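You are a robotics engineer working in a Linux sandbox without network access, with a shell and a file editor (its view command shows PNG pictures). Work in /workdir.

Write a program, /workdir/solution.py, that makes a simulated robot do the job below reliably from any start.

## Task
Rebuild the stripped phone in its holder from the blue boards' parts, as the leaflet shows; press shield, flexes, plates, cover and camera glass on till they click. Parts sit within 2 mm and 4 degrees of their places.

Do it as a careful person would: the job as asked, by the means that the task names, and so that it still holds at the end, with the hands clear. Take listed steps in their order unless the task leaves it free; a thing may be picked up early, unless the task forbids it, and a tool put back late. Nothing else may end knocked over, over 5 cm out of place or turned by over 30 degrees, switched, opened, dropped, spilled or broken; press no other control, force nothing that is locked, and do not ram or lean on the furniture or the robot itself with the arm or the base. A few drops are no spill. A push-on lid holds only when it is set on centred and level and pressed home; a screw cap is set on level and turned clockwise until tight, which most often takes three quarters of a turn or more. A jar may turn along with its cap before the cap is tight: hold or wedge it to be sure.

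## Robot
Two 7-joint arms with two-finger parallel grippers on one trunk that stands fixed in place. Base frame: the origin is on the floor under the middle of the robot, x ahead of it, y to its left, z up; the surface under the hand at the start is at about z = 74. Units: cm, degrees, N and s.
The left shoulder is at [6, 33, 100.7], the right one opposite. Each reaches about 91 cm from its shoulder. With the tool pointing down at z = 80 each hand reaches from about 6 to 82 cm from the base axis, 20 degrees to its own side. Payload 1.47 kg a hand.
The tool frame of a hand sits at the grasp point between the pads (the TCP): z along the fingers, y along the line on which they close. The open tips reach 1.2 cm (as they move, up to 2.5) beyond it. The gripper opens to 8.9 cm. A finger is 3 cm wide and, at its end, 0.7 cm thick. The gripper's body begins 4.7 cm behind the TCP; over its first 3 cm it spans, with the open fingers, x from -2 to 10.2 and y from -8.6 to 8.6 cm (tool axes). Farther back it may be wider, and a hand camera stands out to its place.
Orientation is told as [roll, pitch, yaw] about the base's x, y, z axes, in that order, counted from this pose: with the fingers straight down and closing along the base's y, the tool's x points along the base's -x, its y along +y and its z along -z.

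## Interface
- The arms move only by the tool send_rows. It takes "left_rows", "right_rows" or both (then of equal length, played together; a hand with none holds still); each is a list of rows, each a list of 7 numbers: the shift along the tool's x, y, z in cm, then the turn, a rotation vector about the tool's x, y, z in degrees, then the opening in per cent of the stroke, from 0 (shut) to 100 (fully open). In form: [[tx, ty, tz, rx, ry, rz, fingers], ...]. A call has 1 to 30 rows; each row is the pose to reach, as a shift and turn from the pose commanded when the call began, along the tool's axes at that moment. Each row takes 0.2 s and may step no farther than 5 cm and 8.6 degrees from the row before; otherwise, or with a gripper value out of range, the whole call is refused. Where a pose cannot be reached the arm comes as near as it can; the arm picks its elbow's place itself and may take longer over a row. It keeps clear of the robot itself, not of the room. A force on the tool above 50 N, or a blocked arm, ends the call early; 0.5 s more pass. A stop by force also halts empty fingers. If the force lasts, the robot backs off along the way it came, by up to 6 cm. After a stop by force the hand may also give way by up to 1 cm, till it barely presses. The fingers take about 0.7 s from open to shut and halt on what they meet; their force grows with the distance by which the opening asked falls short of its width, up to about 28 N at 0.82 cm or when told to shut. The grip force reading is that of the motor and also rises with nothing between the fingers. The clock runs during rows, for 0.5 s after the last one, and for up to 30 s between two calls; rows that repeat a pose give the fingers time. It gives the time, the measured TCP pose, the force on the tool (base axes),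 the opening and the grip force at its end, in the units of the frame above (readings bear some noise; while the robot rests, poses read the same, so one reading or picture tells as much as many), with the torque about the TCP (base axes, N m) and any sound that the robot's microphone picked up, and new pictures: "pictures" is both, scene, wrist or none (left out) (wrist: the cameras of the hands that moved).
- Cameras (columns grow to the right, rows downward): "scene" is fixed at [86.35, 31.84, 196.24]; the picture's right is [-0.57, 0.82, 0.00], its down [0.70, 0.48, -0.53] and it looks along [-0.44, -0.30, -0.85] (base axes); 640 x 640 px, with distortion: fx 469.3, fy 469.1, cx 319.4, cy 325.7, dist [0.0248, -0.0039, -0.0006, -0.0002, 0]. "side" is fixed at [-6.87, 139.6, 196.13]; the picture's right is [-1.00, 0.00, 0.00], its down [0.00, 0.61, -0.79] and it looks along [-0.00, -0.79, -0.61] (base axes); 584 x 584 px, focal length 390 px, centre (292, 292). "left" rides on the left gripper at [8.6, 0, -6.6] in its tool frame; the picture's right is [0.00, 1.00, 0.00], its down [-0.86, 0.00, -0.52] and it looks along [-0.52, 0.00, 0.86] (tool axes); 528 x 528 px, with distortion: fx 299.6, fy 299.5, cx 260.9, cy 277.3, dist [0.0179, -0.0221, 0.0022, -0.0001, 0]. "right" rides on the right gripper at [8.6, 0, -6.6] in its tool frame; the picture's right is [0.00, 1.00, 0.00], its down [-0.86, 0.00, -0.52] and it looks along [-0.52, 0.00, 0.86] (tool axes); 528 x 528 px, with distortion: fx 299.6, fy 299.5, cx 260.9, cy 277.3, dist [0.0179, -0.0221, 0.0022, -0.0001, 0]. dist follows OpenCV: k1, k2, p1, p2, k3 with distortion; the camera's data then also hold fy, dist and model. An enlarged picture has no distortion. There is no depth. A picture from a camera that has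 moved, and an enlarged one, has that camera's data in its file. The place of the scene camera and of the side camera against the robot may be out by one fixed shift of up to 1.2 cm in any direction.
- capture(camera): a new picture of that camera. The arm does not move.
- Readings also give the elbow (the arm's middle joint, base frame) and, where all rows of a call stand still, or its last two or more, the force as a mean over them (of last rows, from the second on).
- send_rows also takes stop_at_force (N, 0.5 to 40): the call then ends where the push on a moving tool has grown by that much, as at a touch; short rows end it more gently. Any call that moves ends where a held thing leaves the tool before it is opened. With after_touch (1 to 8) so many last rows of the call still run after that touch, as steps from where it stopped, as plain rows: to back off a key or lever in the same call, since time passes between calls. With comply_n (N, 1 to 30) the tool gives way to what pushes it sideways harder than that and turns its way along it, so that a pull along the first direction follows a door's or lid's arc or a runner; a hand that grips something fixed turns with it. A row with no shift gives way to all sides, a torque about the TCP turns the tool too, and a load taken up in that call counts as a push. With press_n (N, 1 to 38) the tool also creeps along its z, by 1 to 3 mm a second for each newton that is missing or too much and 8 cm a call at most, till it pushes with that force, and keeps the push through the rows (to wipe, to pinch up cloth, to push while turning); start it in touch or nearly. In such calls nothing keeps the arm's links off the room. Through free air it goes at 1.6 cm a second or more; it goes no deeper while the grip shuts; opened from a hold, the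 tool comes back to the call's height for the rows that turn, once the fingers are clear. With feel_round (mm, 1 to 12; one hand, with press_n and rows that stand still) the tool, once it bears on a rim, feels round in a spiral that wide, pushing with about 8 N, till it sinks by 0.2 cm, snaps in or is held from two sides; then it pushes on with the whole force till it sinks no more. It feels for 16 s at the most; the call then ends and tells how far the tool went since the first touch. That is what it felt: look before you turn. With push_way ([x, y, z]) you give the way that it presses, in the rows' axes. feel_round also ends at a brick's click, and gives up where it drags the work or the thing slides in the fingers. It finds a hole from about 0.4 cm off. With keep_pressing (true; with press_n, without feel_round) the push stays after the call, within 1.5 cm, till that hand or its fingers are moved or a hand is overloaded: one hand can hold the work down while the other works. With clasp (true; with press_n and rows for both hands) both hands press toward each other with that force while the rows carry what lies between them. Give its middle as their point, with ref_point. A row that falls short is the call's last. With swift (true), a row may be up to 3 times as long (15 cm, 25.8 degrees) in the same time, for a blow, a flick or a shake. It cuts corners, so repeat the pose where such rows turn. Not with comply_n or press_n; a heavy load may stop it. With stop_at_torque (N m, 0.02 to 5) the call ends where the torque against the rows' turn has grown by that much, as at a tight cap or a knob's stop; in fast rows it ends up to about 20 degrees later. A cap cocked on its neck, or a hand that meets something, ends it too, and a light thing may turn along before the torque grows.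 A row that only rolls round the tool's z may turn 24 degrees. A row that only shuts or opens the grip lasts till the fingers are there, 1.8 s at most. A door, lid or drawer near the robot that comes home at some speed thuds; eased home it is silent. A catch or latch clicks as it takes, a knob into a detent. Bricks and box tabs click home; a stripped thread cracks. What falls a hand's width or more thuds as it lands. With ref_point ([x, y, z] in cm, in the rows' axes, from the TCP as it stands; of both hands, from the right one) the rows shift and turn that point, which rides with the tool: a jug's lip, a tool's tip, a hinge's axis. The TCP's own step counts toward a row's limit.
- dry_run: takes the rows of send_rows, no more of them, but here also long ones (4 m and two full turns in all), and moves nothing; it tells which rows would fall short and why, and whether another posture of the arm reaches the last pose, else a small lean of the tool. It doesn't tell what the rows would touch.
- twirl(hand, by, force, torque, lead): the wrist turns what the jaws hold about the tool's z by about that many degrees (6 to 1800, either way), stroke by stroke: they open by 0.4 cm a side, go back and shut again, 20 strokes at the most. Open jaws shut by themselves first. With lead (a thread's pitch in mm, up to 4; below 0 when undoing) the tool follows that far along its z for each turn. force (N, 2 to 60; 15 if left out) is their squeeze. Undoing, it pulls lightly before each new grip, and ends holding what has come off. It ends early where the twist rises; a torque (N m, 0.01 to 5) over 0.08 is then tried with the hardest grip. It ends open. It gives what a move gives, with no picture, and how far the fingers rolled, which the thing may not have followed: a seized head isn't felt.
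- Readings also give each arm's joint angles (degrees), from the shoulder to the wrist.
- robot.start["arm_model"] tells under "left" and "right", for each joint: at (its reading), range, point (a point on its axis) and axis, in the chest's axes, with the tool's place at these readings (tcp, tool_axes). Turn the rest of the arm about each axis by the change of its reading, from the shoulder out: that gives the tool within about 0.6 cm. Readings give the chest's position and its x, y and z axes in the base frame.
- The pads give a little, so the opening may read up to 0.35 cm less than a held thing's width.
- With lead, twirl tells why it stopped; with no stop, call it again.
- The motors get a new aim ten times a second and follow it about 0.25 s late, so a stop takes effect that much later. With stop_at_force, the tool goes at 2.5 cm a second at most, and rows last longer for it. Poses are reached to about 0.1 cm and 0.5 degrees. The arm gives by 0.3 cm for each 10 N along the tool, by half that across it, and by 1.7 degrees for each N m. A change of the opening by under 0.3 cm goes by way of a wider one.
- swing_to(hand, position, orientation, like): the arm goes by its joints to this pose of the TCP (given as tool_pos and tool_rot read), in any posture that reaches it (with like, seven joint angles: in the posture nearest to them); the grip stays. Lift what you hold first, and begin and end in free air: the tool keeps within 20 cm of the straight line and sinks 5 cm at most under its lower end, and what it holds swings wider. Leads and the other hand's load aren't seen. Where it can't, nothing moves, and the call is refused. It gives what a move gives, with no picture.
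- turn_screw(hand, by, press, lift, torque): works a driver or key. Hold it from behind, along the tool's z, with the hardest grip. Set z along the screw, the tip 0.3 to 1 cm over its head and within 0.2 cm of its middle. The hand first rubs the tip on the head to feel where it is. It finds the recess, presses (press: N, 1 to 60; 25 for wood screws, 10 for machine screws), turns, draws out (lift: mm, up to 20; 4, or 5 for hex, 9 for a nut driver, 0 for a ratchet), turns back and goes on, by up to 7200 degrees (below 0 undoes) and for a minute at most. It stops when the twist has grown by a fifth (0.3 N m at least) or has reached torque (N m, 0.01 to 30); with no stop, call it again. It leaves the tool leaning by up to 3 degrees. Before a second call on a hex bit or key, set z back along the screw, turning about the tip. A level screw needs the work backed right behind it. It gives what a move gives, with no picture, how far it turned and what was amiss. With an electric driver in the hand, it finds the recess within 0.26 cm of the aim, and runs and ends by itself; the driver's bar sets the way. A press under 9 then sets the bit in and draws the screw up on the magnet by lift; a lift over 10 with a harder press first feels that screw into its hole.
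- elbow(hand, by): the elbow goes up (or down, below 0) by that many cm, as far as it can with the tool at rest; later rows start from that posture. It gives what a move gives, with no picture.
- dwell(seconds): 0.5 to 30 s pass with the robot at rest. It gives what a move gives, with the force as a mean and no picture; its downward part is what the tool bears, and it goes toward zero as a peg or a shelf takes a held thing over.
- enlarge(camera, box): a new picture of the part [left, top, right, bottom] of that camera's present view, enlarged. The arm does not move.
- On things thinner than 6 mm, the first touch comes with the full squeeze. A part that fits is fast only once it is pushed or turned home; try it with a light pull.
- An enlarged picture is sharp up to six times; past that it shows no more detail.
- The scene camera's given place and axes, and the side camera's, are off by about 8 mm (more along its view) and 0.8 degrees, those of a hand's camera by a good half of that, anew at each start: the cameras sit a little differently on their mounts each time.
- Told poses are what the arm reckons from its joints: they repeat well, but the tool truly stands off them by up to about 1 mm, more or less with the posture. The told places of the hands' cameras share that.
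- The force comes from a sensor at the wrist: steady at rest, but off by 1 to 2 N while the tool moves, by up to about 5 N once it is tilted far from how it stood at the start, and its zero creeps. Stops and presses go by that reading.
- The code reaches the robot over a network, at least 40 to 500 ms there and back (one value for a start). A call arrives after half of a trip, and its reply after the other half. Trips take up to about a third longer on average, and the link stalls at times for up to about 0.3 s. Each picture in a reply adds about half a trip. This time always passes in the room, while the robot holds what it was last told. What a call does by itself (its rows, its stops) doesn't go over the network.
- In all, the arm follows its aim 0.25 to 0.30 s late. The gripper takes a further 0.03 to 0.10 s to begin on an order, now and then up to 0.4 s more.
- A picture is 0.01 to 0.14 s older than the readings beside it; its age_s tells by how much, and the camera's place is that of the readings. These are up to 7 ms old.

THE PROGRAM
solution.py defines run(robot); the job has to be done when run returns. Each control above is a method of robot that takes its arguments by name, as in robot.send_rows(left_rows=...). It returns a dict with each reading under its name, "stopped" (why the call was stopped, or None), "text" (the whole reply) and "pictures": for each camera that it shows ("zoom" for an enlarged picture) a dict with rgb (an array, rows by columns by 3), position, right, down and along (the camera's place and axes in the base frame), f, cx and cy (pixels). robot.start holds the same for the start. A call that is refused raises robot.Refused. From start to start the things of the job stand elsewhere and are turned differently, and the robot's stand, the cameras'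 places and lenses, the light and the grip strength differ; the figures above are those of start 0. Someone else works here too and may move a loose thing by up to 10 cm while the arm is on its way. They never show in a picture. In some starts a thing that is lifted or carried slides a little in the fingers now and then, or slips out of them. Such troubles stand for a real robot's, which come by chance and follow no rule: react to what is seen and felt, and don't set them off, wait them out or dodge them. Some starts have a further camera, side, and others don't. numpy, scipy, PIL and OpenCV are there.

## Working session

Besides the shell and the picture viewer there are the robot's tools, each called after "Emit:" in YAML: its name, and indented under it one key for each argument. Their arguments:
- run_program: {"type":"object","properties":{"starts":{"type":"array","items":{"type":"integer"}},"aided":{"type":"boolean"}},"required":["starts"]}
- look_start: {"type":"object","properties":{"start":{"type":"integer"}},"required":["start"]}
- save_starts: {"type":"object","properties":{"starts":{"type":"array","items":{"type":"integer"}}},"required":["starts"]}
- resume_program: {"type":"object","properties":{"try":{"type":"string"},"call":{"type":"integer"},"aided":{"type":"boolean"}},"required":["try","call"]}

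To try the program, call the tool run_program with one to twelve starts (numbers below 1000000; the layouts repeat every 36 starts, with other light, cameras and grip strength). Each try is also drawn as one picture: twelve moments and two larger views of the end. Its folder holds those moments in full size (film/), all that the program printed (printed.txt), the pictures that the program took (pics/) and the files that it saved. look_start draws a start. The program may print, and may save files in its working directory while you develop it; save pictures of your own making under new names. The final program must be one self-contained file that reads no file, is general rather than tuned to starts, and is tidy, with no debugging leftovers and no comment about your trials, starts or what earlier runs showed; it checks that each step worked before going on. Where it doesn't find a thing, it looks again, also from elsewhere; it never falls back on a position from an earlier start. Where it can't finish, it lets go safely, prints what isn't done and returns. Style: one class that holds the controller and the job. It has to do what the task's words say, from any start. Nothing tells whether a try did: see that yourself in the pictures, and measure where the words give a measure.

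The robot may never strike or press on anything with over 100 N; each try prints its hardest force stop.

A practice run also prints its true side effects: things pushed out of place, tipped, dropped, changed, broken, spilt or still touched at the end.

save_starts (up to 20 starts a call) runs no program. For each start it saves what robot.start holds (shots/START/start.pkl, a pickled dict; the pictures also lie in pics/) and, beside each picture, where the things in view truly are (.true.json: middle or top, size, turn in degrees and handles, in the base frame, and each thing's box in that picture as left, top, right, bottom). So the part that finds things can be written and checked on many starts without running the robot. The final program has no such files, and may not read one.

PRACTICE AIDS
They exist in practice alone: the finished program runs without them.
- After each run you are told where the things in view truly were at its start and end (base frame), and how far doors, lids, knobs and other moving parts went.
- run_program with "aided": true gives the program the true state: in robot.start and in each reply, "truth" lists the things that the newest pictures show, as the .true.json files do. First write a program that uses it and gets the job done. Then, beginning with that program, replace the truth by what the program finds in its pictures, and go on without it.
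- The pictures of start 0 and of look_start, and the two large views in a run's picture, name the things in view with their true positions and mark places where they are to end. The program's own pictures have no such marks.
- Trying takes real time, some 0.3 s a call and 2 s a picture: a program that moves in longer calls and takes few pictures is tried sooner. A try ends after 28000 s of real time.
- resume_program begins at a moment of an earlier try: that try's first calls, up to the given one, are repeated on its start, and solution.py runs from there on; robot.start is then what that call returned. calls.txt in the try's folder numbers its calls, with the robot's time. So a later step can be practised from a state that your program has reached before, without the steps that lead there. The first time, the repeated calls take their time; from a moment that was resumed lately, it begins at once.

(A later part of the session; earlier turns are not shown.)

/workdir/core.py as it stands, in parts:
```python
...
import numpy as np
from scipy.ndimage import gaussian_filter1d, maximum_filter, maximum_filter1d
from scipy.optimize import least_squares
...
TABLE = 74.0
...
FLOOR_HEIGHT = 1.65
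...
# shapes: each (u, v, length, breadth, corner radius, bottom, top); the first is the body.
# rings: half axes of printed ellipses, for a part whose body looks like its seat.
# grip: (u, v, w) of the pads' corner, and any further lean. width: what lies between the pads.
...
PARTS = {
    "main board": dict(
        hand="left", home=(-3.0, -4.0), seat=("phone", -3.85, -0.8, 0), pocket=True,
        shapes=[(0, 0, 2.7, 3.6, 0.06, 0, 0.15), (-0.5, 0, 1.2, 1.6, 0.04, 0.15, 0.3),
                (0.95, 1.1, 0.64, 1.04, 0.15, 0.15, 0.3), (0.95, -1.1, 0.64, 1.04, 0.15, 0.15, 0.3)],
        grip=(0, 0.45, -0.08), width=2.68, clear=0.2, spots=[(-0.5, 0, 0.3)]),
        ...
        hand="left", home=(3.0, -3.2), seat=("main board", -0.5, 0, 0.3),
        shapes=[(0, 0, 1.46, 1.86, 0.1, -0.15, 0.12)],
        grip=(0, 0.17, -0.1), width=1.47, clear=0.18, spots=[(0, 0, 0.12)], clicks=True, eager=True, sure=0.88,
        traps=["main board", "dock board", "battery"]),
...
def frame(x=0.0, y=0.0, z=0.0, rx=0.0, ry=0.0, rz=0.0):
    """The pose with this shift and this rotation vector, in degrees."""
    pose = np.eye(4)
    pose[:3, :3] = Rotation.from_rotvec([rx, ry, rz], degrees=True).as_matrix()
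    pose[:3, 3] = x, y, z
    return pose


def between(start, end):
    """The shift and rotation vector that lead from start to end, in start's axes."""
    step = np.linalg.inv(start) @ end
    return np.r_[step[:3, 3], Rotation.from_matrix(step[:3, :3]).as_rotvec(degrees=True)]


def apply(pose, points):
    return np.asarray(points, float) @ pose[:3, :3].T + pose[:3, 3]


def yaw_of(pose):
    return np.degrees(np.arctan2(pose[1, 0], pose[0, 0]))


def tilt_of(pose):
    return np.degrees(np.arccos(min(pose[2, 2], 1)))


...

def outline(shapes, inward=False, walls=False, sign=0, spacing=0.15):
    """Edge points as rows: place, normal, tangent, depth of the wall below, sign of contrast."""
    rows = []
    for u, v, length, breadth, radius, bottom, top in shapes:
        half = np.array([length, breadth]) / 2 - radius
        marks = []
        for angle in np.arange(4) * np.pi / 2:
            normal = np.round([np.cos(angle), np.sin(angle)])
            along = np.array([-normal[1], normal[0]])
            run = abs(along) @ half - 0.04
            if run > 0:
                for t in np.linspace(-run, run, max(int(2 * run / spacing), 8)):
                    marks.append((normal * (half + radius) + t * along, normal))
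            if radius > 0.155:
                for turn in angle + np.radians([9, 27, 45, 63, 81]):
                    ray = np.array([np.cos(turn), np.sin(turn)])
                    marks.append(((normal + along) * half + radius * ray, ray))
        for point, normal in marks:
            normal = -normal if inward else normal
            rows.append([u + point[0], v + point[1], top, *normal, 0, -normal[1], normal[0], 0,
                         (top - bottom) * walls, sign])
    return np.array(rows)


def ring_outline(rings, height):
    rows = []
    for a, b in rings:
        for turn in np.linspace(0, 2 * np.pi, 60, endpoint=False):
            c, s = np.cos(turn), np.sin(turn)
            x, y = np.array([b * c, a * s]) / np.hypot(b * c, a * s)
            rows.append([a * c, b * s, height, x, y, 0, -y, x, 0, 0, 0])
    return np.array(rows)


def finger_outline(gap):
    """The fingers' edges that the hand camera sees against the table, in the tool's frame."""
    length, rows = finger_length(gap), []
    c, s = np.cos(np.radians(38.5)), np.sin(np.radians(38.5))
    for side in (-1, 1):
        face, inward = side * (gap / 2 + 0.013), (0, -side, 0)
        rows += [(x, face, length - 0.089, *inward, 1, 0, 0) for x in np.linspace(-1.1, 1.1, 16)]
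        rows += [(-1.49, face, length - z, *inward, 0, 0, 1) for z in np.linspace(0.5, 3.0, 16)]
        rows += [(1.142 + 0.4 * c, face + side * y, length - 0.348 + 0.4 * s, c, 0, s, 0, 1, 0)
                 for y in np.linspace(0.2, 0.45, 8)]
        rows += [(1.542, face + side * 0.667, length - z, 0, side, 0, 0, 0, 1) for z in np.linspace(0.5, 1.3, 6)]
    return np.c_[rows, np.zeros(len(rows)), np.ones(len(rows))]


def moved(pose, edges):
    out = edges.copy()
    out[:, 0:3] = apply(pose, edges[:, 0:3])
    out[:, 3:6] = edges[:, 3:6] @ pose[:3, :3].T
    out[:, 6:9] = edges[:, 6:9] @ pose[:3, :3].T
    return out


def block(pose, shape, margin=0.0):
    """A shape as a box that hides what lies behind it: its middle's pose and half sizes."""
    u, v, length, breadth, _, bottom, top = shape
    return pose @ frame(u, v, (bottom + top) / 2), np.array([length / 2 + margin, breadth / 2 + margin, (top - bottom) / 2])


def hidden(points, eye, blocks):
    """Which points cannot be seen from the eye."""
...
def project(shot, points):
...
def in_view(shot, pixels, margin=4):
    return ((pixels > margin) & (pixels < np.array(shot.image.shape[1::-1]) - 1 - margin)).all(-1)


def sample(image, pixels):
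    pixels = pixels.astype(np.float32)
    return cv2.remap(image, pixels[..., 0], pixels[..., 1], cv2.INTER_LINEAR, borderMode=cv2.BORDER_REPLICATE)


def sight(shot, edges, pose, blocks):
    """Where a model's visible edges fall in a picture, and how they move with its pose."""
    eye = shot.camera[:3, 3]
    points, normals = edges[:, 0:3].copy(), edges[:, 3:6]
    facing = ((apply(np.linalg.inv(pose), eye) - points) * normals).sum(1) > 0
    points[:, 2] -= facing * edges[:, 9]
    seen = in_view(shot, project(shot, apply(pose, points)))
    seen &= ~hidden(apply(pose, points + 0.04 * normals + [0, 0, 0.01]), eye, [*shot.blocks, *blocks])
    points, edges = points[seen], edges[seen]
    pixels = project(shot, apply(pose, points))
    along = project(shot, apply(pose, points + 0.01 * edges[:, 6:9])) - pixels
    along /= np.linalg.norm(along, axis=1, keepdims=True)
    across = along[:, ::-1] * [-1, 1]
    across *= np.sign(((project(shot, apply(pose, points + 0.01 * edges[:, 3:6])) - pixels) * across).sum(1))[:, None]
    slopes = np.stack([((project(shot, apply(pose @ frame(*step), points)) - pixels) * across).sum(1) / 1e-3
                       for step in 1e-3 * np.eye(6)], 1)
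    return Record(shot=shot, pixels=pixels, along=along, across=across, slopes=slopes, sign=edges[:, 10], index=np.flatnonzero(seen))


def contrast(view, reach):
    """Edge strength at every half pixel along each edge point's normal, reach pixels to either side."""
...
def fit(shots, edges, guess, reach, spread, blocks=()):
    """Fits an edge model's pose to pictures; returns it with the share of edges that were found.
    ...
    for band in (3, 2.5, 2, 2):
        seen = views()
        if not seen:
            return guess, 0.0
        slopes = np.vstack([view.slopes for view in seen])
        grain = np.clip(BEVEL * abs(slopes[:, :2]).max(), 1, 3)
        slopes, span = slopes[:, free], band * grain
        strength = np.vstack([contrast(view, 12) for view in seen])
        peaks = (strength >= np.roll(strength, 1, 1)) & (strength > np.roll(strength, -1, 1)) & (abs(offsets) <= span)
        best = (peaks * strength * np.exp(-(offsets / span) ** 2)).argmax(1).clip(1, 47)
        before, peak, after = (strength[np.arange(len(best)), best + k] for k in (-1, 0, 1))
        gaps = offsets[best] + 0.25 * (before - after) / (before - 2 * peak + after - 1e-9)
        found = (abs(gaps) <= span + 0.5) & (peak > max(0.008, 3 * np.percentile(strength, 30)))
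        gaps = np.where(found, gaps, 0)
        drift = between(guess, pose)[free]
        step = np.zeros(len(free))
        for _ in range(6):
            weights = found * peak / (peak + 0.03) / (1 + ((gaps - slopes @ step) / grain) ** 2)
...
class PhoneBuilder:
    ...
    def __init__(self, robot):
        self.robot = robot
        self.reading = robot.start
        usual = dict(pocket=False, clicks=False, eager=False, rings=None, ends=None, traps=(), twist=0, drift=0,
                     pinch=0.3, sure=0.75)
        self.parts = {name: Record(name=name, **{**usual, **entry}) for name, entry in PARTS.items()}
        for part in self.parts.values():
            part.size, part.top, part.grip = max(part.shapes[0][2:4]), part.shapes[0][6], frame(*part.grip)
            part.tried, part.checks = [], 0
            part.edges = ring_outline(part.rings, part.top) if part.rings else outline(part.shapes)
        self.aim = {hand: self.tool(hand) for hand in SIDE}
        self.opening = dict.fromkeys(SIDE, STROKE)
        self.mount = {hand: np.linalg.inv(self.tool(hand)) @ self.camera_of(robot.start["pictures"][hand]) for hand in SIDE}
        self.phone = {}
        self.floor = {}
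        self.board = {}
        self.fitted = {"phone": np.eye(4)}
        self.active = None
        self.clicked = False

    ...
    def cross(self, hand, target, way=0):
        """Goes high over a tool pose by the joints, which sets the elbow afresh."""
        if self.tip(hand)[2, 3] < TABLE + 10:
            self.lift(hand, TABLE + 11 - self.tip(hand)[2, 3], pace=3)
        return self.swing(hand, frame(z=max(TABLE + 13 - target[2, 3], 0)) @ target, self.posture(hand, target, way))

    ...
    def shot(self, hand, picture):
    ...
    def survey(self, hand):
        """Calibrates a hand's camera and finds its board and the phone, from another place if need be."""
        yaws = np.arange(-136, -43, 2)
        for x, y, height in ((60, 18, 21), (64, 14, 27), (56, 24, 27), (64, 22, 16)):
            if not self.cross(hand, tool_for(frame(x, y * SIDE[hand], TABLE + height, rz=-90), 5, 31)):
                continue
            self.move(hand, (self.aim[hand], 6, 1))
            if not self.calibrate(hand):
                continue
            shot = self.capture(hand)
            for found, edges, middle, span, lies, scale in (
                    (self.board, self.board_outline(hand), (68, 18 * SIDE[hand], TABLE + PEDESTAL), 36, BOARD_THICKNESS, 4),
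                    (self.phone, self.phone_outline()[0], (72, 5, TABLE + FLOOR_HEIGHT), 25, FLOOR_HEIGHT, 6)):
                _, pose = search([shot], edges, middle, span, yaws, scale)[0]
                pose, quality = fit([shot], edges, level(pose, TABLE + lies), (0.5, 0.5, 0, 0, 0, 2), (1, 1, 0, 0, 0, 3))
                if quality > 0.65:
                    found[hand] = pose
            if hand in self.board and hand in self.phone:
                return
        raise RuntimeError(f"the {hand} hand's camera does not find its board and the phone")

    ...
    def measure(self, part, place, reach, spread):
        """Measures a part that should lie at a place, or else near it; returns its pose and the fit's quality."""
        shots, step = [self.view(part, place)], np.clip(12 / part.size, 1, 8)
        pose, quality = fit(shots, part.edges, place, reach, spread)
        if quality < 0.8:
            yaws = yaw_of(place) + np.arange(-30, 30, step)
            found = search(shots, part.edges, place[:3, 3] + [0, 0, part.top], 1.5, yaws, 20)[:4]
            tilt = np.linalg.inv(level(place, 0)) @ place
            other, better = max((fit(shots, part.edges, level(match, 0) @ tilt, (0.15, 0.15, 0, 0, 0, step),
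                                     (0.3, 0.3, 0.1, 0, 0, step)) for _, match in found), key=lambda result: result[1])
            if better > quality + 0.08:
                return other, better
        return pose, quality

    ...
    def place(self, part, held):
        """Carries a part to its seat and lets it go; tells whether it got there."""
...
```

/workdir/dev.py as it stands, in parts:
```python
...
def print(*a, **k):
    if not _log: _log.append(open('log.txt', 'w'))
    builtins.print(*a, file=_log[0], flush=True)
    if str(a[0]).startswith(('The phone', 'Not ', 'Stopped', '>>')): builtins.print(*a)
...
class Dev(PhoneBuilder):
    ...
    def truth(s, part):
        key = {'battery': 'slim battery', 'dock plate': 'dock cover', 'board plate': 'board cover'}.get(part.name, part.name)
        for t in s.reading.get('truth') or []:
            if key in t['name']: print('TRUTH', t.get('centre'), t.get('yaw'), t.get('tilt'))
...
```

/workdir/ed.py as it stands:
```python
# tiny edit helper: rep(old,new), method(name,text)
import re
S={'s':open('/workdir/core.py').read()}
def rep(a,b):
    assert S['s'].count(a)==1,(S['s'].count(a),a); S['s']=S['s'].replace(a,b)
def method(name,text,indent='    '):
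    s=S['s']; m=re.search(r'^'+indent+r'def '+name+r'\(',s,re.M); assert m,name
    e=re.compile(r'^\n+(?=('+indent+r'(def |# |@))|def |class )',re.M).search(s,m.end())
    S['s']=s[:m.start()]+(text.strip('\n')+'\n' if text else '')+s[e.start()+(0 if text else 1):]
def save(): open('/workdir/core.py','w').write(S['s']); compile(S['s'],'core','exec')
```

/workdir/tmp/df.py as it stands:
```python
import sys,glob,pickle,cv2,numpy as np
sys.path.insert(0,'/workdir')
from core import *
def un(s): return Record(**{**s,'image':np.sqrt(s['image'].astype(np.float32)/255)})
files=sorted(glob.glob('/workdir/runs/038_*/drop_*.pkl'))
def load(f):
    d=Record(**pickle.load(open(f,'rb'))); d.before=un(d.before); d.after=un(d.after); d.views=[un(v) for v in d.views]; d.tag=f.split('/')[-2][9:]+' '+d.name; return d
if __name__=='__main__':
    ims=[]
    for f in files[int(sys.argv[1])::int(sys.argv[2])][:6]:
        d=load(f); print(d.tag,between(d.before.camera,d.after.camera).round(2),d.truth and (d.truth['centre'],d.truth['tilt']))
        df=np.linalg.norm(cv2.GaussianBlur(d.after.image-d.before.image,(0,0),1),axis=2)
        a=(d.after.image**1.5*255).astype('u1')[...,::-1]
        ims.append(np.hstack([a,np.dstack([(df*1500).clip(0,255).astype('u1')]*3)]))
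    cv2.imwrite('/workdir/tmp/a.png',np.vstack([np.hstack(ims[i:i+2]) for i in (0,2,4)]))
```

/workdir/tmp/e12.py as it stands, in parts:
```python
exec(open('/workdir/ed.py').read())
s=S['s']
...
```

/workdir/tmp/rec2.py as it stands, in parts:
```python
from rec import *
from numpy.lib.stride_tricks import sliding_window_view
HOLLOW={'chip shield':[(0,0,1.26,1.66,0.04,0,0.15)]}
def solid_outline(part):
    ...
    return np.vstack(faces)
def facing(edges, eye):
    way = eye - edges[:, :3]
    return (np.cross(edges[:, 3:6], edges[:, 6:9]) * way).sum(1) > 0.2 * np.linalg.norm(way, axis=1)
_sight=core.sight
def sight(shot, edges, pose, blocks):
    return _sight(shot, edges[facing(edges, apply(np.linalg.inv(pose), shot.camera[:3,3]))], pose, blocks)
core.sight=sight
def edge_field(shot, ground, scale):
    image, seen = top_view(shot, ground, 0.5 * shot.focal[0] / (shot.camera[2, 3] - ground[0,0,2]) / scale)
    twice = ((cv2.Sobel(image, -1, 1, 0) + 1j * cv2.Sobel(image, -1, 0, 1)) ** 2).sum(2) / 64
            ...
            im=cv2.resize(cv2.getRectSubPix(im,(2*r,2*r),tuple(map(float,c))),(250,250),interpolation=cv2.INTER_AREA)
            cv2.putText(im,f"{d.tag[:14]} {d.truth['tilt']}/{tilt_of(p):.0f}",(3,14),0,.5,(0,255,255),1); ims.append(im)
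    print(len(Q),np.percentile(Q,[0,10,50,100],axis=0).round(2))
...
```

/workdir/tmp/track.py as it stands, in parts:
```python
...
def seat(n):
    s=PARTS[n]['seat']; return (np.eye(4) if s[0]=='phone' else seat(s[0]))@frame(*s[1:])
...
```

View /workdir/tmp/a.png

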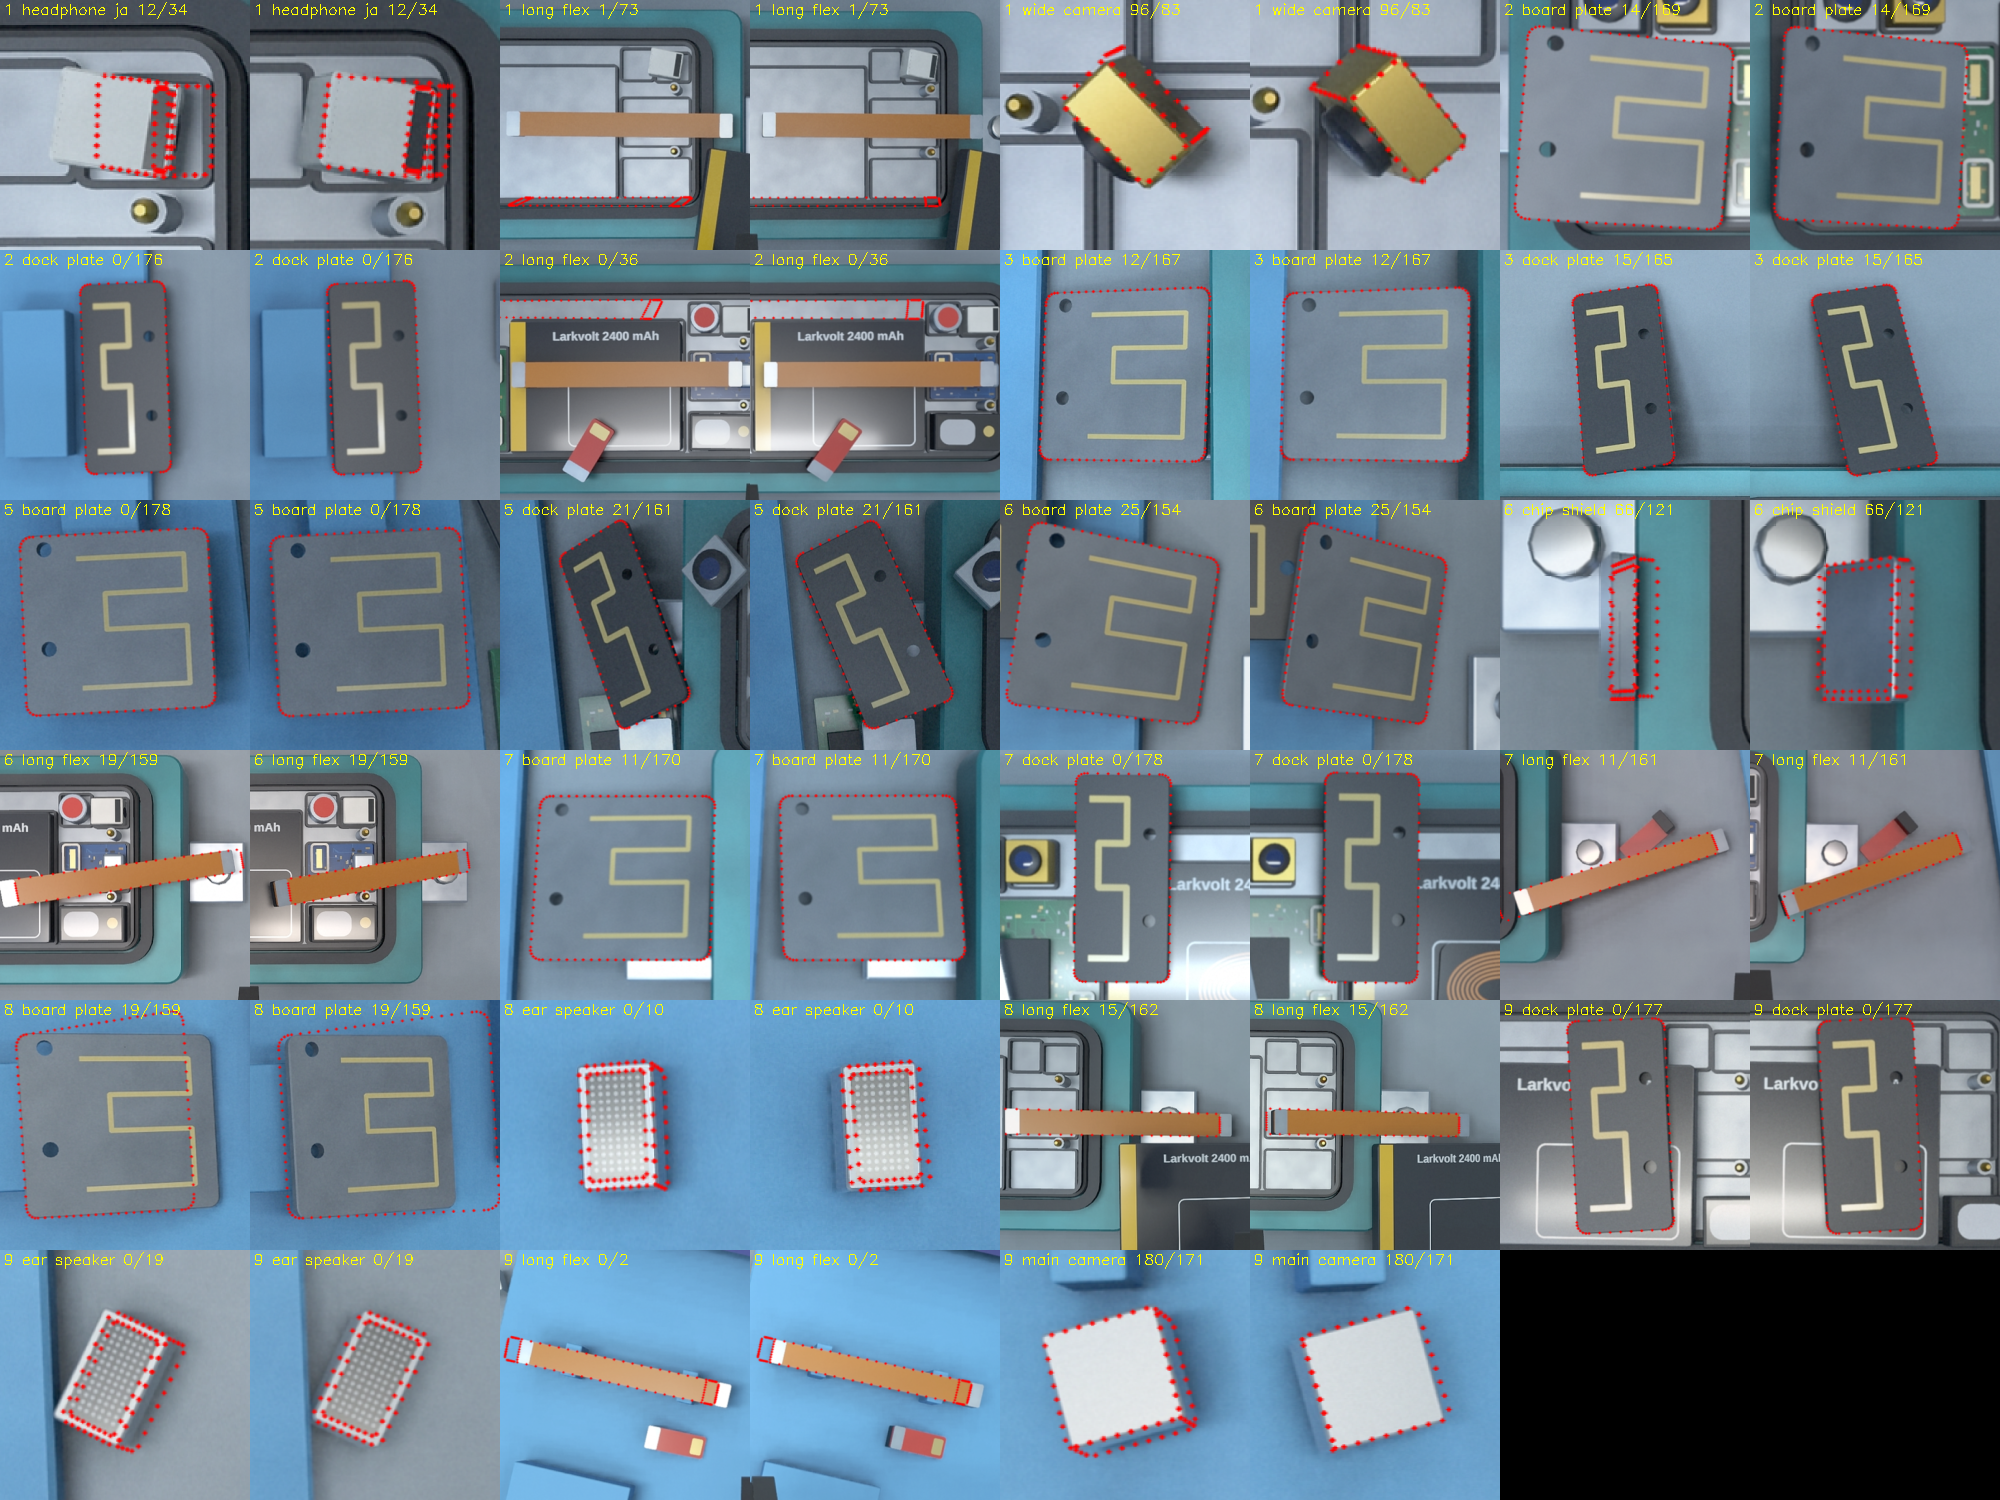

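```bash
cd /workdir; cat > tmp/e13.py <<'E'
exec(open('/workdir/ed.py').read())
rep("from scipy.ndimage import","from numpy.lib.stride_tricks import sliding_window_view\nfrom scipy.ndimage import")
rep('''        shapes=[(0, 0, 1.46, 1.86, 0.1, -0.15, 0.12)],
''','''        shapes=[(0, 0, 1.46, 1.86, 0.1, -0.15, 0.12)], hollow=[(0, 0, 1.26, 1.66, 0.04, 0, 0.15)],
''')
rep("# rings: half axes of printed ellipses, for a part whose body looks like its seat.","# rings: half axes of printed ellipses, for a part whose body looks like its seat. hollow: shapes seen from below.")
rep("rings=None, ends=None, traps=(), twist=0, drift=0,\n                     pinch=0.3, sure=0.75)","rings=(), hollow=(), ends=None, traps=(), twist=0,\n                     drift=0, pinch=0.3, sure=0.75)")
rep('''def outline(shapes, inward=False, walls=False, sign=0, spacing=0.15):
    """Edge points as rows: place, normal, tangent, depth of the wall below, sign of contrast."""''','''def outline(shapes, inward=False, walls=False, sign=0, spacing=0.15, faces=0):
    """Edge points as rows: place, normal, tangent, depth of the wall below, sign of contrast, faces (see facing)."""''')
rep("(top - bottom) * walls, sign])","(top - bottom) * walls, sign, faces])")
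rep("-y, x, 0, 0, 0])\n    return np.array(rows)\n",'''-y, x, 0, 0, 0, 1])
    return np.reshape(rows, (-1, 12))


def solid_outline(part):
    """A part's edges from all sides, about its body's middle."""
    _, _, length, breadth, radius, bottom, top = body = part.shapes[0]
    spacing, thick = max(part.size / 24, 0.15), top - bottom > 0.25

    def face(shape, marks):
        return np.vstack([outline([shape], spacing=spacing, faces=1 + thick), outline(marks, spacing=spacing, faces=1)])

    edges = [face(body, part.shapes[1:]), ring_outline(part.rings, top)[::2],
             moved(frame(rx=180), face((*body[:6], -bottom), part.hollow))]
    edges += [(a * (length / 2 - 0.3 * radius), b * (breadth / 2 - 0.3 * radius), z, a, 0, 0, 0, 0, -a * b, 0, 0, 2)
              for a in (-1, 1) for b in (-1, 1) for z in np.linspace(bottom + 0.06, top - 0.06, 5 * thick)]
    return moved(frame(z=-(top + bottom) / 2), np.vstack(edges))
''')
rep('''(top - bottom) * walls, sign, faces])
    return np.array(rows)''','''(top - bottom) * walls, sign, faces])
    return np.reshape(rows, (-1, 12))''')
rep("np.zeros(len(rows)), np.ones(len(rows))]","np.tile([0, 1, 0], (len(rows), 1))]")
rep('''def block(pose, shape''','''def facing(edges, eye):
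    """The edges that an eye sees: with 0 faces all, with 1 from above their face, with 2 also from before their wall."""
    way = eye - edges[:, :3]
    way /= np.linalg.norm(way, axis=1, keepdims=True)
    face, wall = ((normals * way).sum(1) > 0.15 for normals in (np.cross(edges[:, 3:6], edges[:, 6:9]), edges[:, 3:6]))
    return edges[(edges[:, 11] == 0) | face | wall & (edges[:, 11] == 2)]


def block(pose, shape''')
rep('''    eye = shot.camera[:3, 3]
    points, normals = edges[:, 0:3].copy(), edges[:, 3:6]
    facing = ((apply(np.linalg.inv(pose), eye) - points) * normals).sum(1) > 0
    points[:, 2] -= facing * edges[:, 9]
''','''    eye = shot.camera[:3, 3]
    local_eye = apply(np.linalg.inv(pose), eye)
    edges = facing(edges, local_eye)
    points, normals = edges[:, 0:3].copy(), edges[:, 3:6]
    points[:, 2] -= (((local_eye - points) * normals).sum(1) > 0) * edges[:, 9]
''')
rep(", sign=edges[:, 10], index=np.flatnonzero(seen))",", sign=edges[:, 10])")
method('search','''
def ground_grid(middle, cells, scale):
    ticks = np.arange(-cells, cells + 1) / scale
    return np.dstack(np.meshgrid(ticks, ticks, [0.0])) + middle


def shadow(points, eye, middle):
    """Where points appear from an eye on the level plane through middle, counted from middle."""
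    return (eye + (points - eye) * (middle[2] - eye[2]) / (points[..., 2:] - eye[2]) - middle)[..., :2]


def top_view(shot, ground, blur):
    """A picture laid on a grid of points, and which of them it shows."""
    pixels = project(shot, ground)
    seen = in_view(shot, pixels) & ~hidden(ground, shot.camera[:3, 3], shot.blocks)
    return sample(cv2.GaussianBlur(shot.image, (0, 0), blur), pixels), seen


def edge_field(shot, ground, scale):
    """Edge strength on a level grid, as complex numbers whose angle is twice the edge normal's."""
    image, seen = top_view(shot, ground, 0.5 * shot.focal[0] / (shot.camera[2, 3] - ground[0, 0, 2]) / scale)
    twice = ((cv2.Sobel(image, -1, 1, 0) + 1j * cv2.Sobel(image, -1, 0, 1)) ** 2).sum(2) / 64
    size = np.sqrt(abs(twice)) + 1e-9
    return (seen * twice / (size * (size + 0.02))).astype(np.complex64)


def peaks(score, width):
    """The cells of a map's local maxima, highest first."""
    return sorted(map(tuple, np.argwhere(score == maximum_filter(score, width))), key=lambda cell: -score[cell])


def search(shot, edges, middle, span, yaws, scale):
    """Level poses within span of middle at which an edge model matches, best first."""
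    radius = int(np.linalg.norm(edges[:, :2], axis=1).max() * scale) + 4
    ground = ground_grid(middle, int(span * scale) + radius, scale)
    field, inner, scores = edge_field(shot, ground, scale), np.s_[radius:-radius, radius:-radius], []
    for yaw in yaws:
        turned = moved(frame(rz=yaw), edges)
        cells = np.rint(turned[:, :2] * scale).astype(int) + radius
        kernel = np.zeros((2 * radius + 1,) * 2, np.complex64)
        np.add.at(kernel, (cells[:, 1], cells[:, 0]), (turned[:, 3] + 1j * turned[:, 4]) ** 2 / len(edges))
        scores.append(sum(cv2.filter2D(f(field).copy(), -1, f(kernel).copy(), borderType=cv2.BORDER_CONSTANT)
                          for f in (np.real, np.imag))[inner])
    turn = np.argmax(scores, 0)
    return [frame(*ground[inner][cell], rz=yaws[turn[cell]]) for cell in peaks(np.max(scores, 0), scale + 1)[:4]]


def changes(before, after, part):
    """Spots of a part's size at which two pictures from one place differ, strongest first."""
    eye, size = after.camera[:3, 3], np.sqrt(np.prod(part.shapes[0][2:4]))
    middle = np.array([eye[0] + 13, eye[1], TABLE + FLOOR_HEIGHT])
    ground = ground_grid(middle, 280, 10)
    (old, seen), (new, still) = (top_view(shot, ground, 0.8) for shot in (before, after))
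    old *= np.median((new / (old + 1e-3))[seen & still], axis=0)
    change = np.linalg.norm(np.maximum(new - cv2.dilate(old, None), cv2.erode(old, None) - new).clip(0), axis=2)
    change = cv2.GaussianBlur(change / (change + 0.05) * (seen & still), (0, 0), 3 * size)

    def toward(points):
        return sample(change, 10 * shadow(points, eye, middle)[None] + 280)[0]

    return [Record(place=ground[cell], eye=eye, strength=change[cell], toward=toward)
            for cell in peaks(change, int(15 * size)) if change[cell] > 0.15]


def attitudes(part, step):
    """The ways in which a part may lie, but for those that look alike."""
    turns, centred = [], all(shape[:2] == (0, 0) for shape in part.shapes)
    spins = np.arange(0, (90 if part.shapes[0][2] == part.shapes[0][3] else 180) if centred else 360, step)
    for tilt in range(0, 181, 15):
        if part.size < 3 or abs(tilt - 90) > 25:
            ways = np.linspace(0, 2 * np.pi, max(4 * round(6 * np.sin(np.radians(tilt))), 1), endpoint=False)
            turns += [frame(rx=tilt * np.cos(way), ry=tilt * np.sin(way)) for way in ways]
    return [turn @ spin for spin in (frame(rz=angle) for angle in spins) for turn in turns]


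def tumble(shots, part, spot, step):
    """Poses of a part's middle near a spot, in any attitude, at which its edges match; best first."""
    middle, scale = spot.place, np.clip(18 / part.size, 4, 14)
    span, radius = int((0.1 + 0.4 * part.size) * scale), int(part.size * scale) + 2
    reach = span + int(2 * scale)
    depths = np.linspace(-1.6, 1.6, int(scale) + 3)[:, None] * (spot.eye - middle) / (spot.eye - middle)[2]
    places = (ground_grid(middle, span, scale)[:, :, None] + depths).reshape(-1, 3)
    ground, prior = ground_grid(middle, reach + radius, scale), 0.5 + spot.toward(places) / spot.strength

    def cells(points, eye, limit):
        return tuple(np.rint(shadow(points, eye, middle) * scale).astype(int).clip(-limit, limit).T[::-1] + limit)

    views = [(shot.camera[:3, 3], sliding_window_view(edge_field(shot, ground, scale), (2 * reach + 1,) * 2),
              cells(places, shot.camera[:3, 3], reach)) for shot in shots]
    found = []
    for turn in attitudes(part, step):
        edges, score = moved(frame(*middle) @ turn, part.solid), 0
        for eye, windows, shifts in views:
            seen = facing(edges, eye)
            along = (shadow(seen[:, :3] + 0.01 * seen[:, 6:9], eye, middle) - shadow(seen[:, :3], eye, middle)) @ [1, 1j]
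            match = np.tensordot(-(along.conj() / along).astype(np.complex64), windows[cells(seen[:, :3], eye, radius)], 1)
            score += (match.real[shifts] - 0.2 * len(seen)) * prior
        found.append((score.max(), frame(*places[score.argmax()]) @ turn))
    return [pose for _, pose in sorted(found, key=lambda entry: -entry[0])]


def squared(pose):
    """The nearest pose with one of its axes upright."""
    axis = max(np.r_[pose[:3, :3].T, -pose[:3, :3].T], key=lambda way: way[2])
    turn = Rotation.align_vectors([[0, 0, 1]], [axis])[0].as_rotvec(degrees=True)
    return pose @ frame(0, 0, 0, *turn @ pose[:3, :3])


def recognise(shots, part, spot):
    """Fits a part to pictures of a spot, however it lies; returns (pose of its middle, quality), likeliest first."""
    step, guesses, results = np.clip(16 / part.size, 3, 10), [], []
    for pose in tumble(shots, part, spot, step)[:400]:
        if len(guesses) < 12 and all(np.linalg.norm(between(pose, other) / np.repeat([0.4, 20], 3)) > 1 for other in guesses):
            guesses.append(pose)
    loose = (0.3, 0.3, 0.3, 10, 10, 10)
    for pose in guesses:
        for reach in ((0.15 + 0.03 * part.size,) * 3 + (0, 0, 0), (0, 0, 0, 10, 10, step)):
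            pose, _ = fit(shots, part.solid, pose, reach, loose)
        for turn in (frame(), frame(rx=180), frame(ry=180), frame(rz=180)):
            flat = squared(pose @ turn)
            for guess, spread, favour in ((pose @ turn, loose, 1), (flat, (0.3, 0.3, 0.3, *10 * abs(flat[2, :3])), 1.2)):
                result, quality = fit(shots, part.solid, guess, np.zeros(6), np.round(spread, 3))
                count = sum(len(sight(shot, part.solid, result, ()).pixels) for shot in shots)
                favour *= 0.5 + spot.toward(result[None, :3, 3])[0] / spot.strength
                results.append(((quality - 0.55) * count * favour, result, quality))
    return [result[1:] for result in sorted(results, key=lambda result: -result[0])]
''',indent='')
rep("            part.edges = ring_outline(part.rings, part.top) if part.rings else outline(part.shapes)\n","            part.edges = ring_outline(part.rings, part.top) if part.rings else outline(part.shapes)\n            part.solid = solid_outline(part)\n")
rep("_, pose = search([shot], edges, middle, span, yaws, scale)[0]","pose = search(shot, edges, middle, span, yaws, scale)[0]")
rep("search(shots, part.edges, place[:3, 3] + [0, 0, part.top], 1.5, yaws, 20)[:4]","search(shots[0], part.edges, place[:3, 3] + [0, 0, part.top], 1.5, yaws, 20)")
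rep("for _, match in found), key","for match in found), key")
rep('''        peaks = (strength >= np.roll''','''        crests = (strength >= np.roll''')
rep("best = (peaks * strength","best = (crests * strength")
save()
E
python3 tmp/e13.py; cat > tmp/rec3.py <<'E'
import sys,time,os; os.environ['OMP_NUM_THREADS']=os.environ['OPENBLAS_NUM_THREADS']='1'
sys.path[:0]=['/workdir','/workdir/tmp']
from core import *
from df import files, load
from multiprocessing import Pool
cv2.setNumThreads(1)
def mkpart(name):
    usual = dict(pocket=False, clicks=False, eager=False, rings=(), hollow=(), ends=None, traps=(), twist=0, drift=0, pinch=0.3, sure=0.75)
    part=Record(name=name, **{**usual, **PARTS[name]}); part.size, part.top = max(part.shapes[0][2:4]), part.shapes[0][6]; part.solid=solid_outline(part); return part
def overlay(shot, edges, pose):
    im = np.ascontiguousarray((shot.image ** 1.5 * 255).astype('u1')[..., ::-1])
    for p in sight(shot, edges, pose, ()).pixels: cv2.circle(im, tuple(np.rint(p * 16).astype(int)), 20, (0, 0, 255), -1, cv2.LINE_AA, 4)
    return im
def one(f):
    d=load(f); part=mkpart(d.name)
    if not d.truth or (len(sys.argv)>1 and not any(a in d.tag for a in sys.argv[1:])): return
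    T=np.array(d.truth['centre']); t0=time.time()
    c=changes(d.before,d.after,part)[:3]
    spot=min(c,key=lambda s:np.linalg.norm((s.place-T)[:2])) if c else None
    if spot is None or np.linalg.norm((spot.place-T)[:2])>5: return f'{d.tag} no spot',[],None
    res=recognise(d.views[:2],part,spot); p,q=res[0]; t=time.time()-t0
    dy=(yaw_of(p)-d.truth['yaw']+90)%180-90 if part.shapes[0][2]==part.shapes[0][3] or all(s[:2]==(0,0) for s in part.shapes) or 'long' in d.name else (yaw_of(p)-d.truth['yaw']+180)%360-180
    if part.shapes[0][2]==part.shapes[0][3]: dy=(dy+45)%90-45
    if d.truth['tilt']>30 or 'motor' in d.name: dy=0
    bad=abs(tilt_of(p)-d.truth['tilt'])>8 or np.linalg.norm(p[:3,3]-T)>0.35 or q<.72 or abs(dy)>8
    ims=[]
    for v in d.views[:2]*int(bad):
        im=overlay(v,part.solid,p); c=project(v,T[None])[0]; r=int(im.shape[0]*(part.size+1.5)/max(part.size+5,8)/2)
        im=cv2.resize(cv2.getRectSubPix(im,(2*r,2*r),tuple(map(float,c))),(250,250),interpolation=cv2.INTER_AREA)
        cv2.putText(im,f"{d.tag[:14]} {d.truth['tilt']}/{tilt_of(p):.0f}",(3,14),0,.5,(0,255,255),1); ims.append(im)
    return bad and f"{d.tag:18s} true {d.truth['tilt']:3d} got {tilt_of(p):3.0f} q {q:.2f} dyaw {dy:.0f} err {(p[:3,3]-T).round(1)}",ims,(q,t,*(p[:3,3]-T))
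if __name__=='__main__':
    R=[r for r in Pool(2).map(one,files,1) if r]; ims=sum((r[1] for r in R),[])
    for r in R:
        if r[0]: print(r[0])
    print(len(R),'\n',np.percentile([r[2] for r in R if r[2]],[0,10,50,90,100],axis=0).round(2))
    cols=8; ims+=[ims[0]*0]*(-len(ims)%cols)
    cv2.imwrite('/workdir/tmp/a.png',np.vstack([np.hstack(ims[i:i+cols]) for i in range(0,len(ims),cols)]))
E
cd tmp; time python3 rec3.py
```

```text
1 coin motor no spot
1 headphone jack   true  12 got  33 q 0.81 dyaw -2 err [ 0.  -0.2 -0.3]
2 long flex        true   0 got  15 q 0.75 dyaw -1 err [-0.1  0.4  0.7]
3 board plate      true  12 got  90 q 0.33 dyaw -144 err [-0.8 -2.3  2. ]
5 battery no spot
5 dock plate       true  21 got 106 q 0.54 dyaw -129 err [-1.2  0.8  2.6]
6 chip shield      true  66 got 121 q 0.69 dyaw 0 err [-0.   0.  -0.5]
6 dock plate no spot
7 camera glass no spot
7 dock plate       true   0 got 114 q 0.36 dyaw -10 err [1.6 0.6 0.6]
7 long flex        true  11 got  19 q 0.69 dyaw 2 err [ 0.1 -0.3  0.6]
8 board plate      true  19 got 159 q 0.59 dyaw -180 err [0.  0.2 1.1]
8 long flex        true  15 got 135 q 0.56 dyaw -7 err [-0.1  1.2  1.6]
9 long flex no spot
95 
 [[ 3.300e-01  3.100e+00 -1.180e+00 -2.350e+00 -4.500e-01]
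 [ 7.600e-01  3.730e+00 -9.000e-02 -8.000e-02 -1.500e-01]
 [ 9.300e-01  6.960e+00 -3.000e-02  1.000e-02 -2.000e-02]
 [ 1.000e+00  1.006e+01  4.000e-02  1.100e-01  1.800e-01]
 [ 1.000e+00  1.743e+01  1.640e+00  1.230e+00  2.570e+00]]
real	5m30.857s
user	10m43.366s
sys	0m6.489s
```

View /workdir/tmp/a.png

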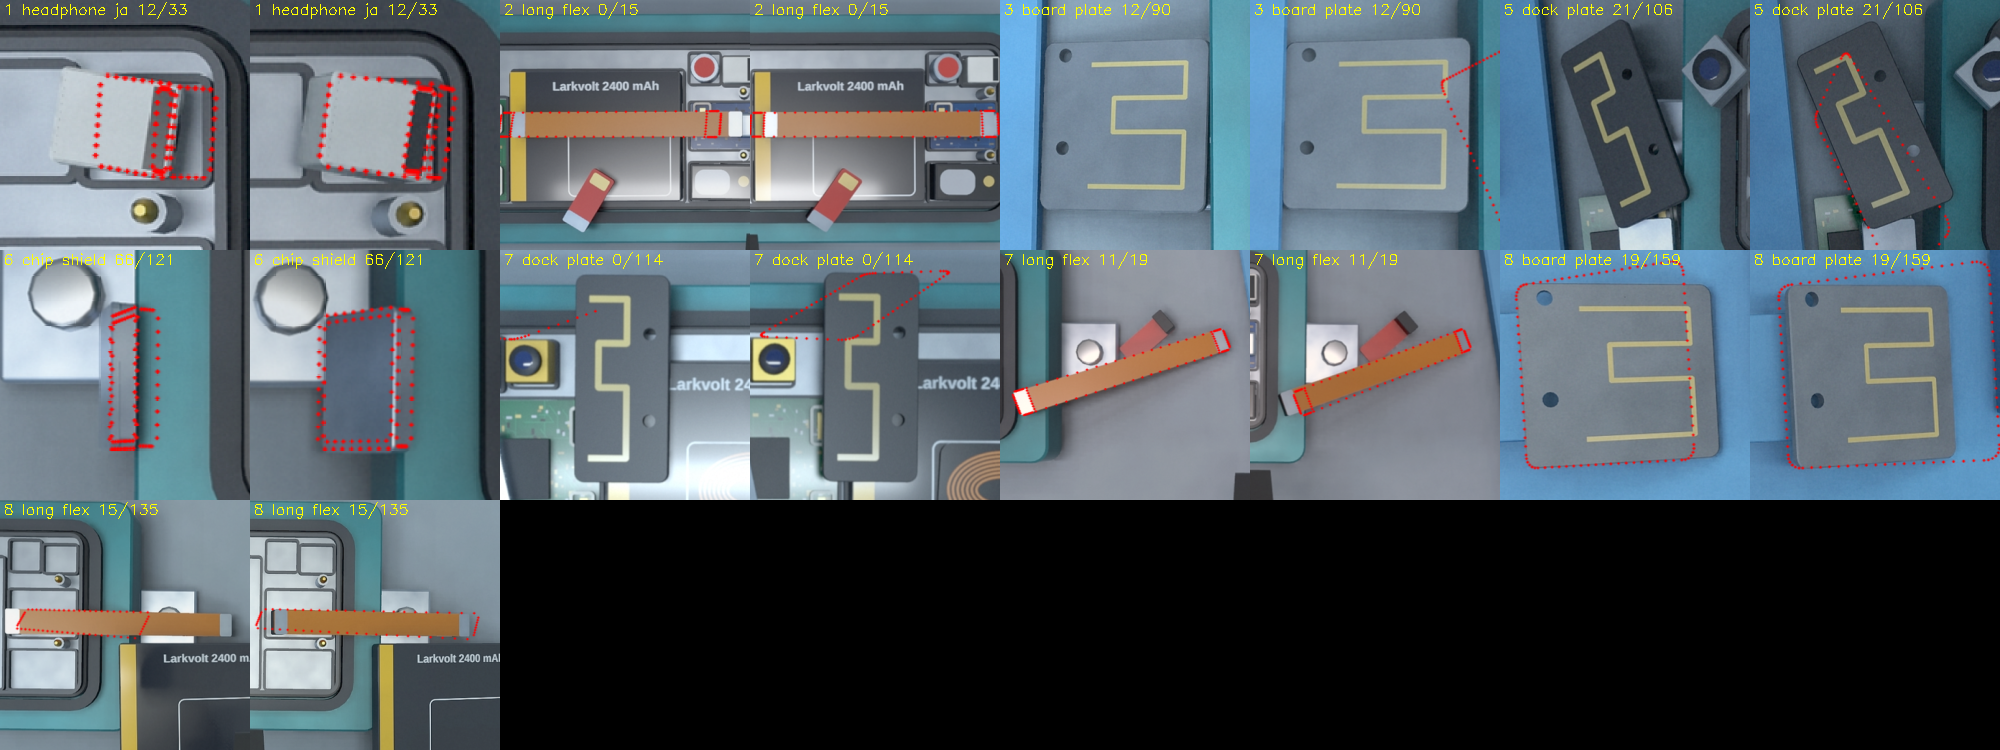

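```bash
cd /workdir/tmp; cat > dbg.py <<'E'
from rec3 import *
for key in sys.argv[1:]:
    f=next(f for f in files if key.replace(' ','/drop_',1).replace(' ','_')+'.pkl' in f); d=load(f); part=mkpart(d.name); T=np.array(d.truth['centre'])
    spot=min(changes(d.before,d.after,part)[:3],key=lambda s:np.linalg.norm((s.place-T)[:2])); step=np.clip(16 / part.size, 3, 10)
    print(key,d.truth,spot.place-T,spot.strength,spot.toward(T[None]))
    P=tumble(d.views[:2],part,spot,step)
    for i,p in enumerate(P[:600]):
        e=p[:3,3]-T
        if i<6 or (np.linalg.norm(e[:2])<.5 and i<80):
            a,q=fit(d.views[:2],part.solid,p,(0.15 + 0.03 * part.size,) * 3 + (0, 0, 0),(.3,.3,.3,10,10,10)); b,r=fit(d.views[:2],part.solid,a,(0,0,0,10,10,step),(.3,.3,.3,10,10,10))
            print(i,e.round(1),round(tilt_of(p)),round(yaw_of(p)),'->',(a[:3,3]-T).round(1),round(q,2),(b[:3,3]-T).round(1),round(tilt_of(b)),round(r,2))
E
python3 dbg.py '3 board plate' '7 dock plate' '8 board plate' | head -70
```

```text
3 board plate {'name': 'board cover plate', 'centre': [70.2, 18.9, 74.6], 'size': [4.1, 3.9, 0.2], 'yaw': -91.0, 'tilt': 12, 'foot_top_z': [74.0, 75.1]} [-0.75111612 -0.41805798  1.05      ] 0.6025987 [0.58508325]
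0 [-0.5 -1.6  2.7] 60 164 -> [-1.  -1.5  2.6] 0.29 [-1.  -1.5  2.6] 50 0.36
1 [-0.7 -1.8  2.1] 60 160 -> [-0.7 -2.3  2. ] 0.29 [-0.8 -2.3  2.1] 68 0.33
2 [-0.7 -1.8  2.7] 60 163 -> [-0.5 -1.7  2.9] 0.21 [-0.5 -1.7  3. ] 61 0.19
3 [-0.9 -1.8  2.7] 60 165 -> [-0.8 -1.6  2.7] 0.32 [-0.7 -1.6  2.7] 57 0.23
4 [-1.2 -1.8  2.7] 60 160 -> [-1.3 -2.   2.5] 0.32 [-1.3 -2.   2.5] 45 0.37
5 [-0.7 -1.6  2.7] 60 25 -> [-0.6 -1.4  2.9] 0.29 [-0.6 -1.4  3. ] 60 0.31
46 [-0.2 -0.2 -0. ] 15 -91 -> [-0.  0. -0.] 0.95 [-0.  0. -0.] 12 0.91
55 [ 0.3  0.1 -0. ] 30 -83 -> [0.1 0.1 0.2] 0.33 [0.  0.1 0.3] 26 0.5
57 [ 0.3  0.1 -0. ] 30 -87 -> [0.  0.1 0.2] 0.51 [-0.  0. -0.] 13 0.94
60 [ 0.1  0.1 -0. ] 15 -90 -> [-0.   0.1  0.1] 0.87 [-0.   0.1  0.1] 14 0.87
63 [-0.2  0.1 -0. ] 15 -95 -> [-0.  0. -0.] 0.94 [-0.  0. -0.] 12 0.91
67 [-0.2  0.1 -0. ] 15 -96 -> [-0.1  0.   0.1] 0.56 [-0.  0. -0.] 13 0.95
70 [-0.2  0.1 -0. ] 30 -103 -> [0.  0.2 0.1] 0.34 [0.  0.2 0.2] 25 0.4
72 [-0.2  0.1 -0. ] 0 -91 -> [ 0.   0.  -0.1] 0.71 [-0.  0. -0.] 13 0.95
73 [-0.2  0.1 -0. ] 15 -92 -> [ 0.  -0.  -0.3] 0.76 [ 0.  -0.  -0.2] 16 0.76
74 [-0.2  0.1 -0. ] 15 -94 -> [-0.   0.1  0.1] 0.87 [-0.   0.1  0.1] 14 0.87
78 [-0.2  0.1 -0. ] 165 178 -> [-0.1 -0.   0.1] 0.56 [-0.1 -0.1  0.1] 172 0.66
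7 dock plate {'name': 'dock cover plate', 'centre': [71.1, 10.2, 76.2], 'size': [2.4, 5.3, 0.2], 'yaw': -90.0, 'tilt': 0, 'foot_top_z': [76.1, 76.3]} [ 0.78976127  0.26115865 -0.55      ] 0.5100845 [0.47512865]
0 [ 2.5 -1.2 -1.6] 60 -64 -> [ 2.5 -1.2 -1.3] 0.23 [ 2.4 -1.1 -0.9] 58 0.32
1 [ 2.5 -1.2 -1.6] 60 -59 -> [ 2.4 -1.1 -1. ] 0.27 [ 2.4 -1.  -0.8] 59 0.34
2 [ 2.6 -0.9 -2.1] 60 -62 -> [ 2.  -0.9 -1.7] 0.29 [ 2.  -0.9 -1.8] 65 0.3
3 [ 2.6 -1.4 -2.1] 60 -56 -> [ 2.5 -1.2 -1.5] 0.29 [ 2.4 -1.2 -1.2] 58 0.34
4 [ 2.2 -1.5 -1.6] 60 -67 -> [ 1.9 -1.5 -1. ] 0.29 [ 1.8 -1.6 -0.9] 65 0.34
5 [ 2.6 -1.6 -2.1] 60 115 -> [ 2.6 -1.8 -2.7] 0.26 [ 2.6 -1.7 -2.8] 59 0.25
57 [-0.1  0.1 -0. ] 0 -91 -> [-0.1  0.1 -0.1] 0.84 [-0.1  0.1 -0.1] 2 0.84
62 [-0.1  0.1 -0. ] 180 -91 -> [-0.1  0.1 -0.1] 0.9 [-0.1  0.1 -0.1] 178 0.9
69 [-0.3  0.1 -0. ] 165 90 -> [-0.1  0.1 -0.2] 0.93 [-0.1  0.1 -0.1] 178 0.93
70 [ 0.1  0.1 -1.1] 165 -89 -> [-0.2  0.2 -1. ] 0.46 [-0.2  0.2 -1. ] 163 0.47
72 [-0.1  0.1 -0. ] 180 91 -> [-0.1  0.1 -0.1] 0.9 [-0.1  0.1 -0.1] 178 0.9
8 board plate {'name': 'board cover plate', 'centre': [71.9, 22.4, 75.3], 'size': [4.1, 3.9, 0.2], 'yaw': -86.0, 'tilt': 19, 'foot_top_z': [74.5, 76.0]} [-0.14030976  2.58798178  0.35      ] 0.5974924 [0.57741714]
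0 [-0.3  0.9  2. ] 135 -90 -> [0.  0.5 2.1] 0.47 [0.  0.5 2.2] 135 0.53
1 [-0.3  0.9  2. ] 135 86 -> [-0.3  0.4  2. ] 0.43 [-0.3  0.4  2. ] 133 0.44
2 [-0.3  0.9  2. ] 135 -95 -> [-0.3  0.4  2. ] 0.42 [-0.3  0.4  2. ] 133 0.43
3 [-0.3  0.9  2. ] 135 91 -> [0.  0.5 2.1] 0.43 [0.  0.5 2.2] 135 0.54
4 [-0.   0.8  1.4] 150 -4 -> [0.  0.8 1. ] 0.32 [0.  0.8 0.9] 156 0.47
5 [-0.   0.8  1.4] 150 176 -> [0.  0.8 1. ] 0.32 [0.  0.8 0.9] 156 0.46
```

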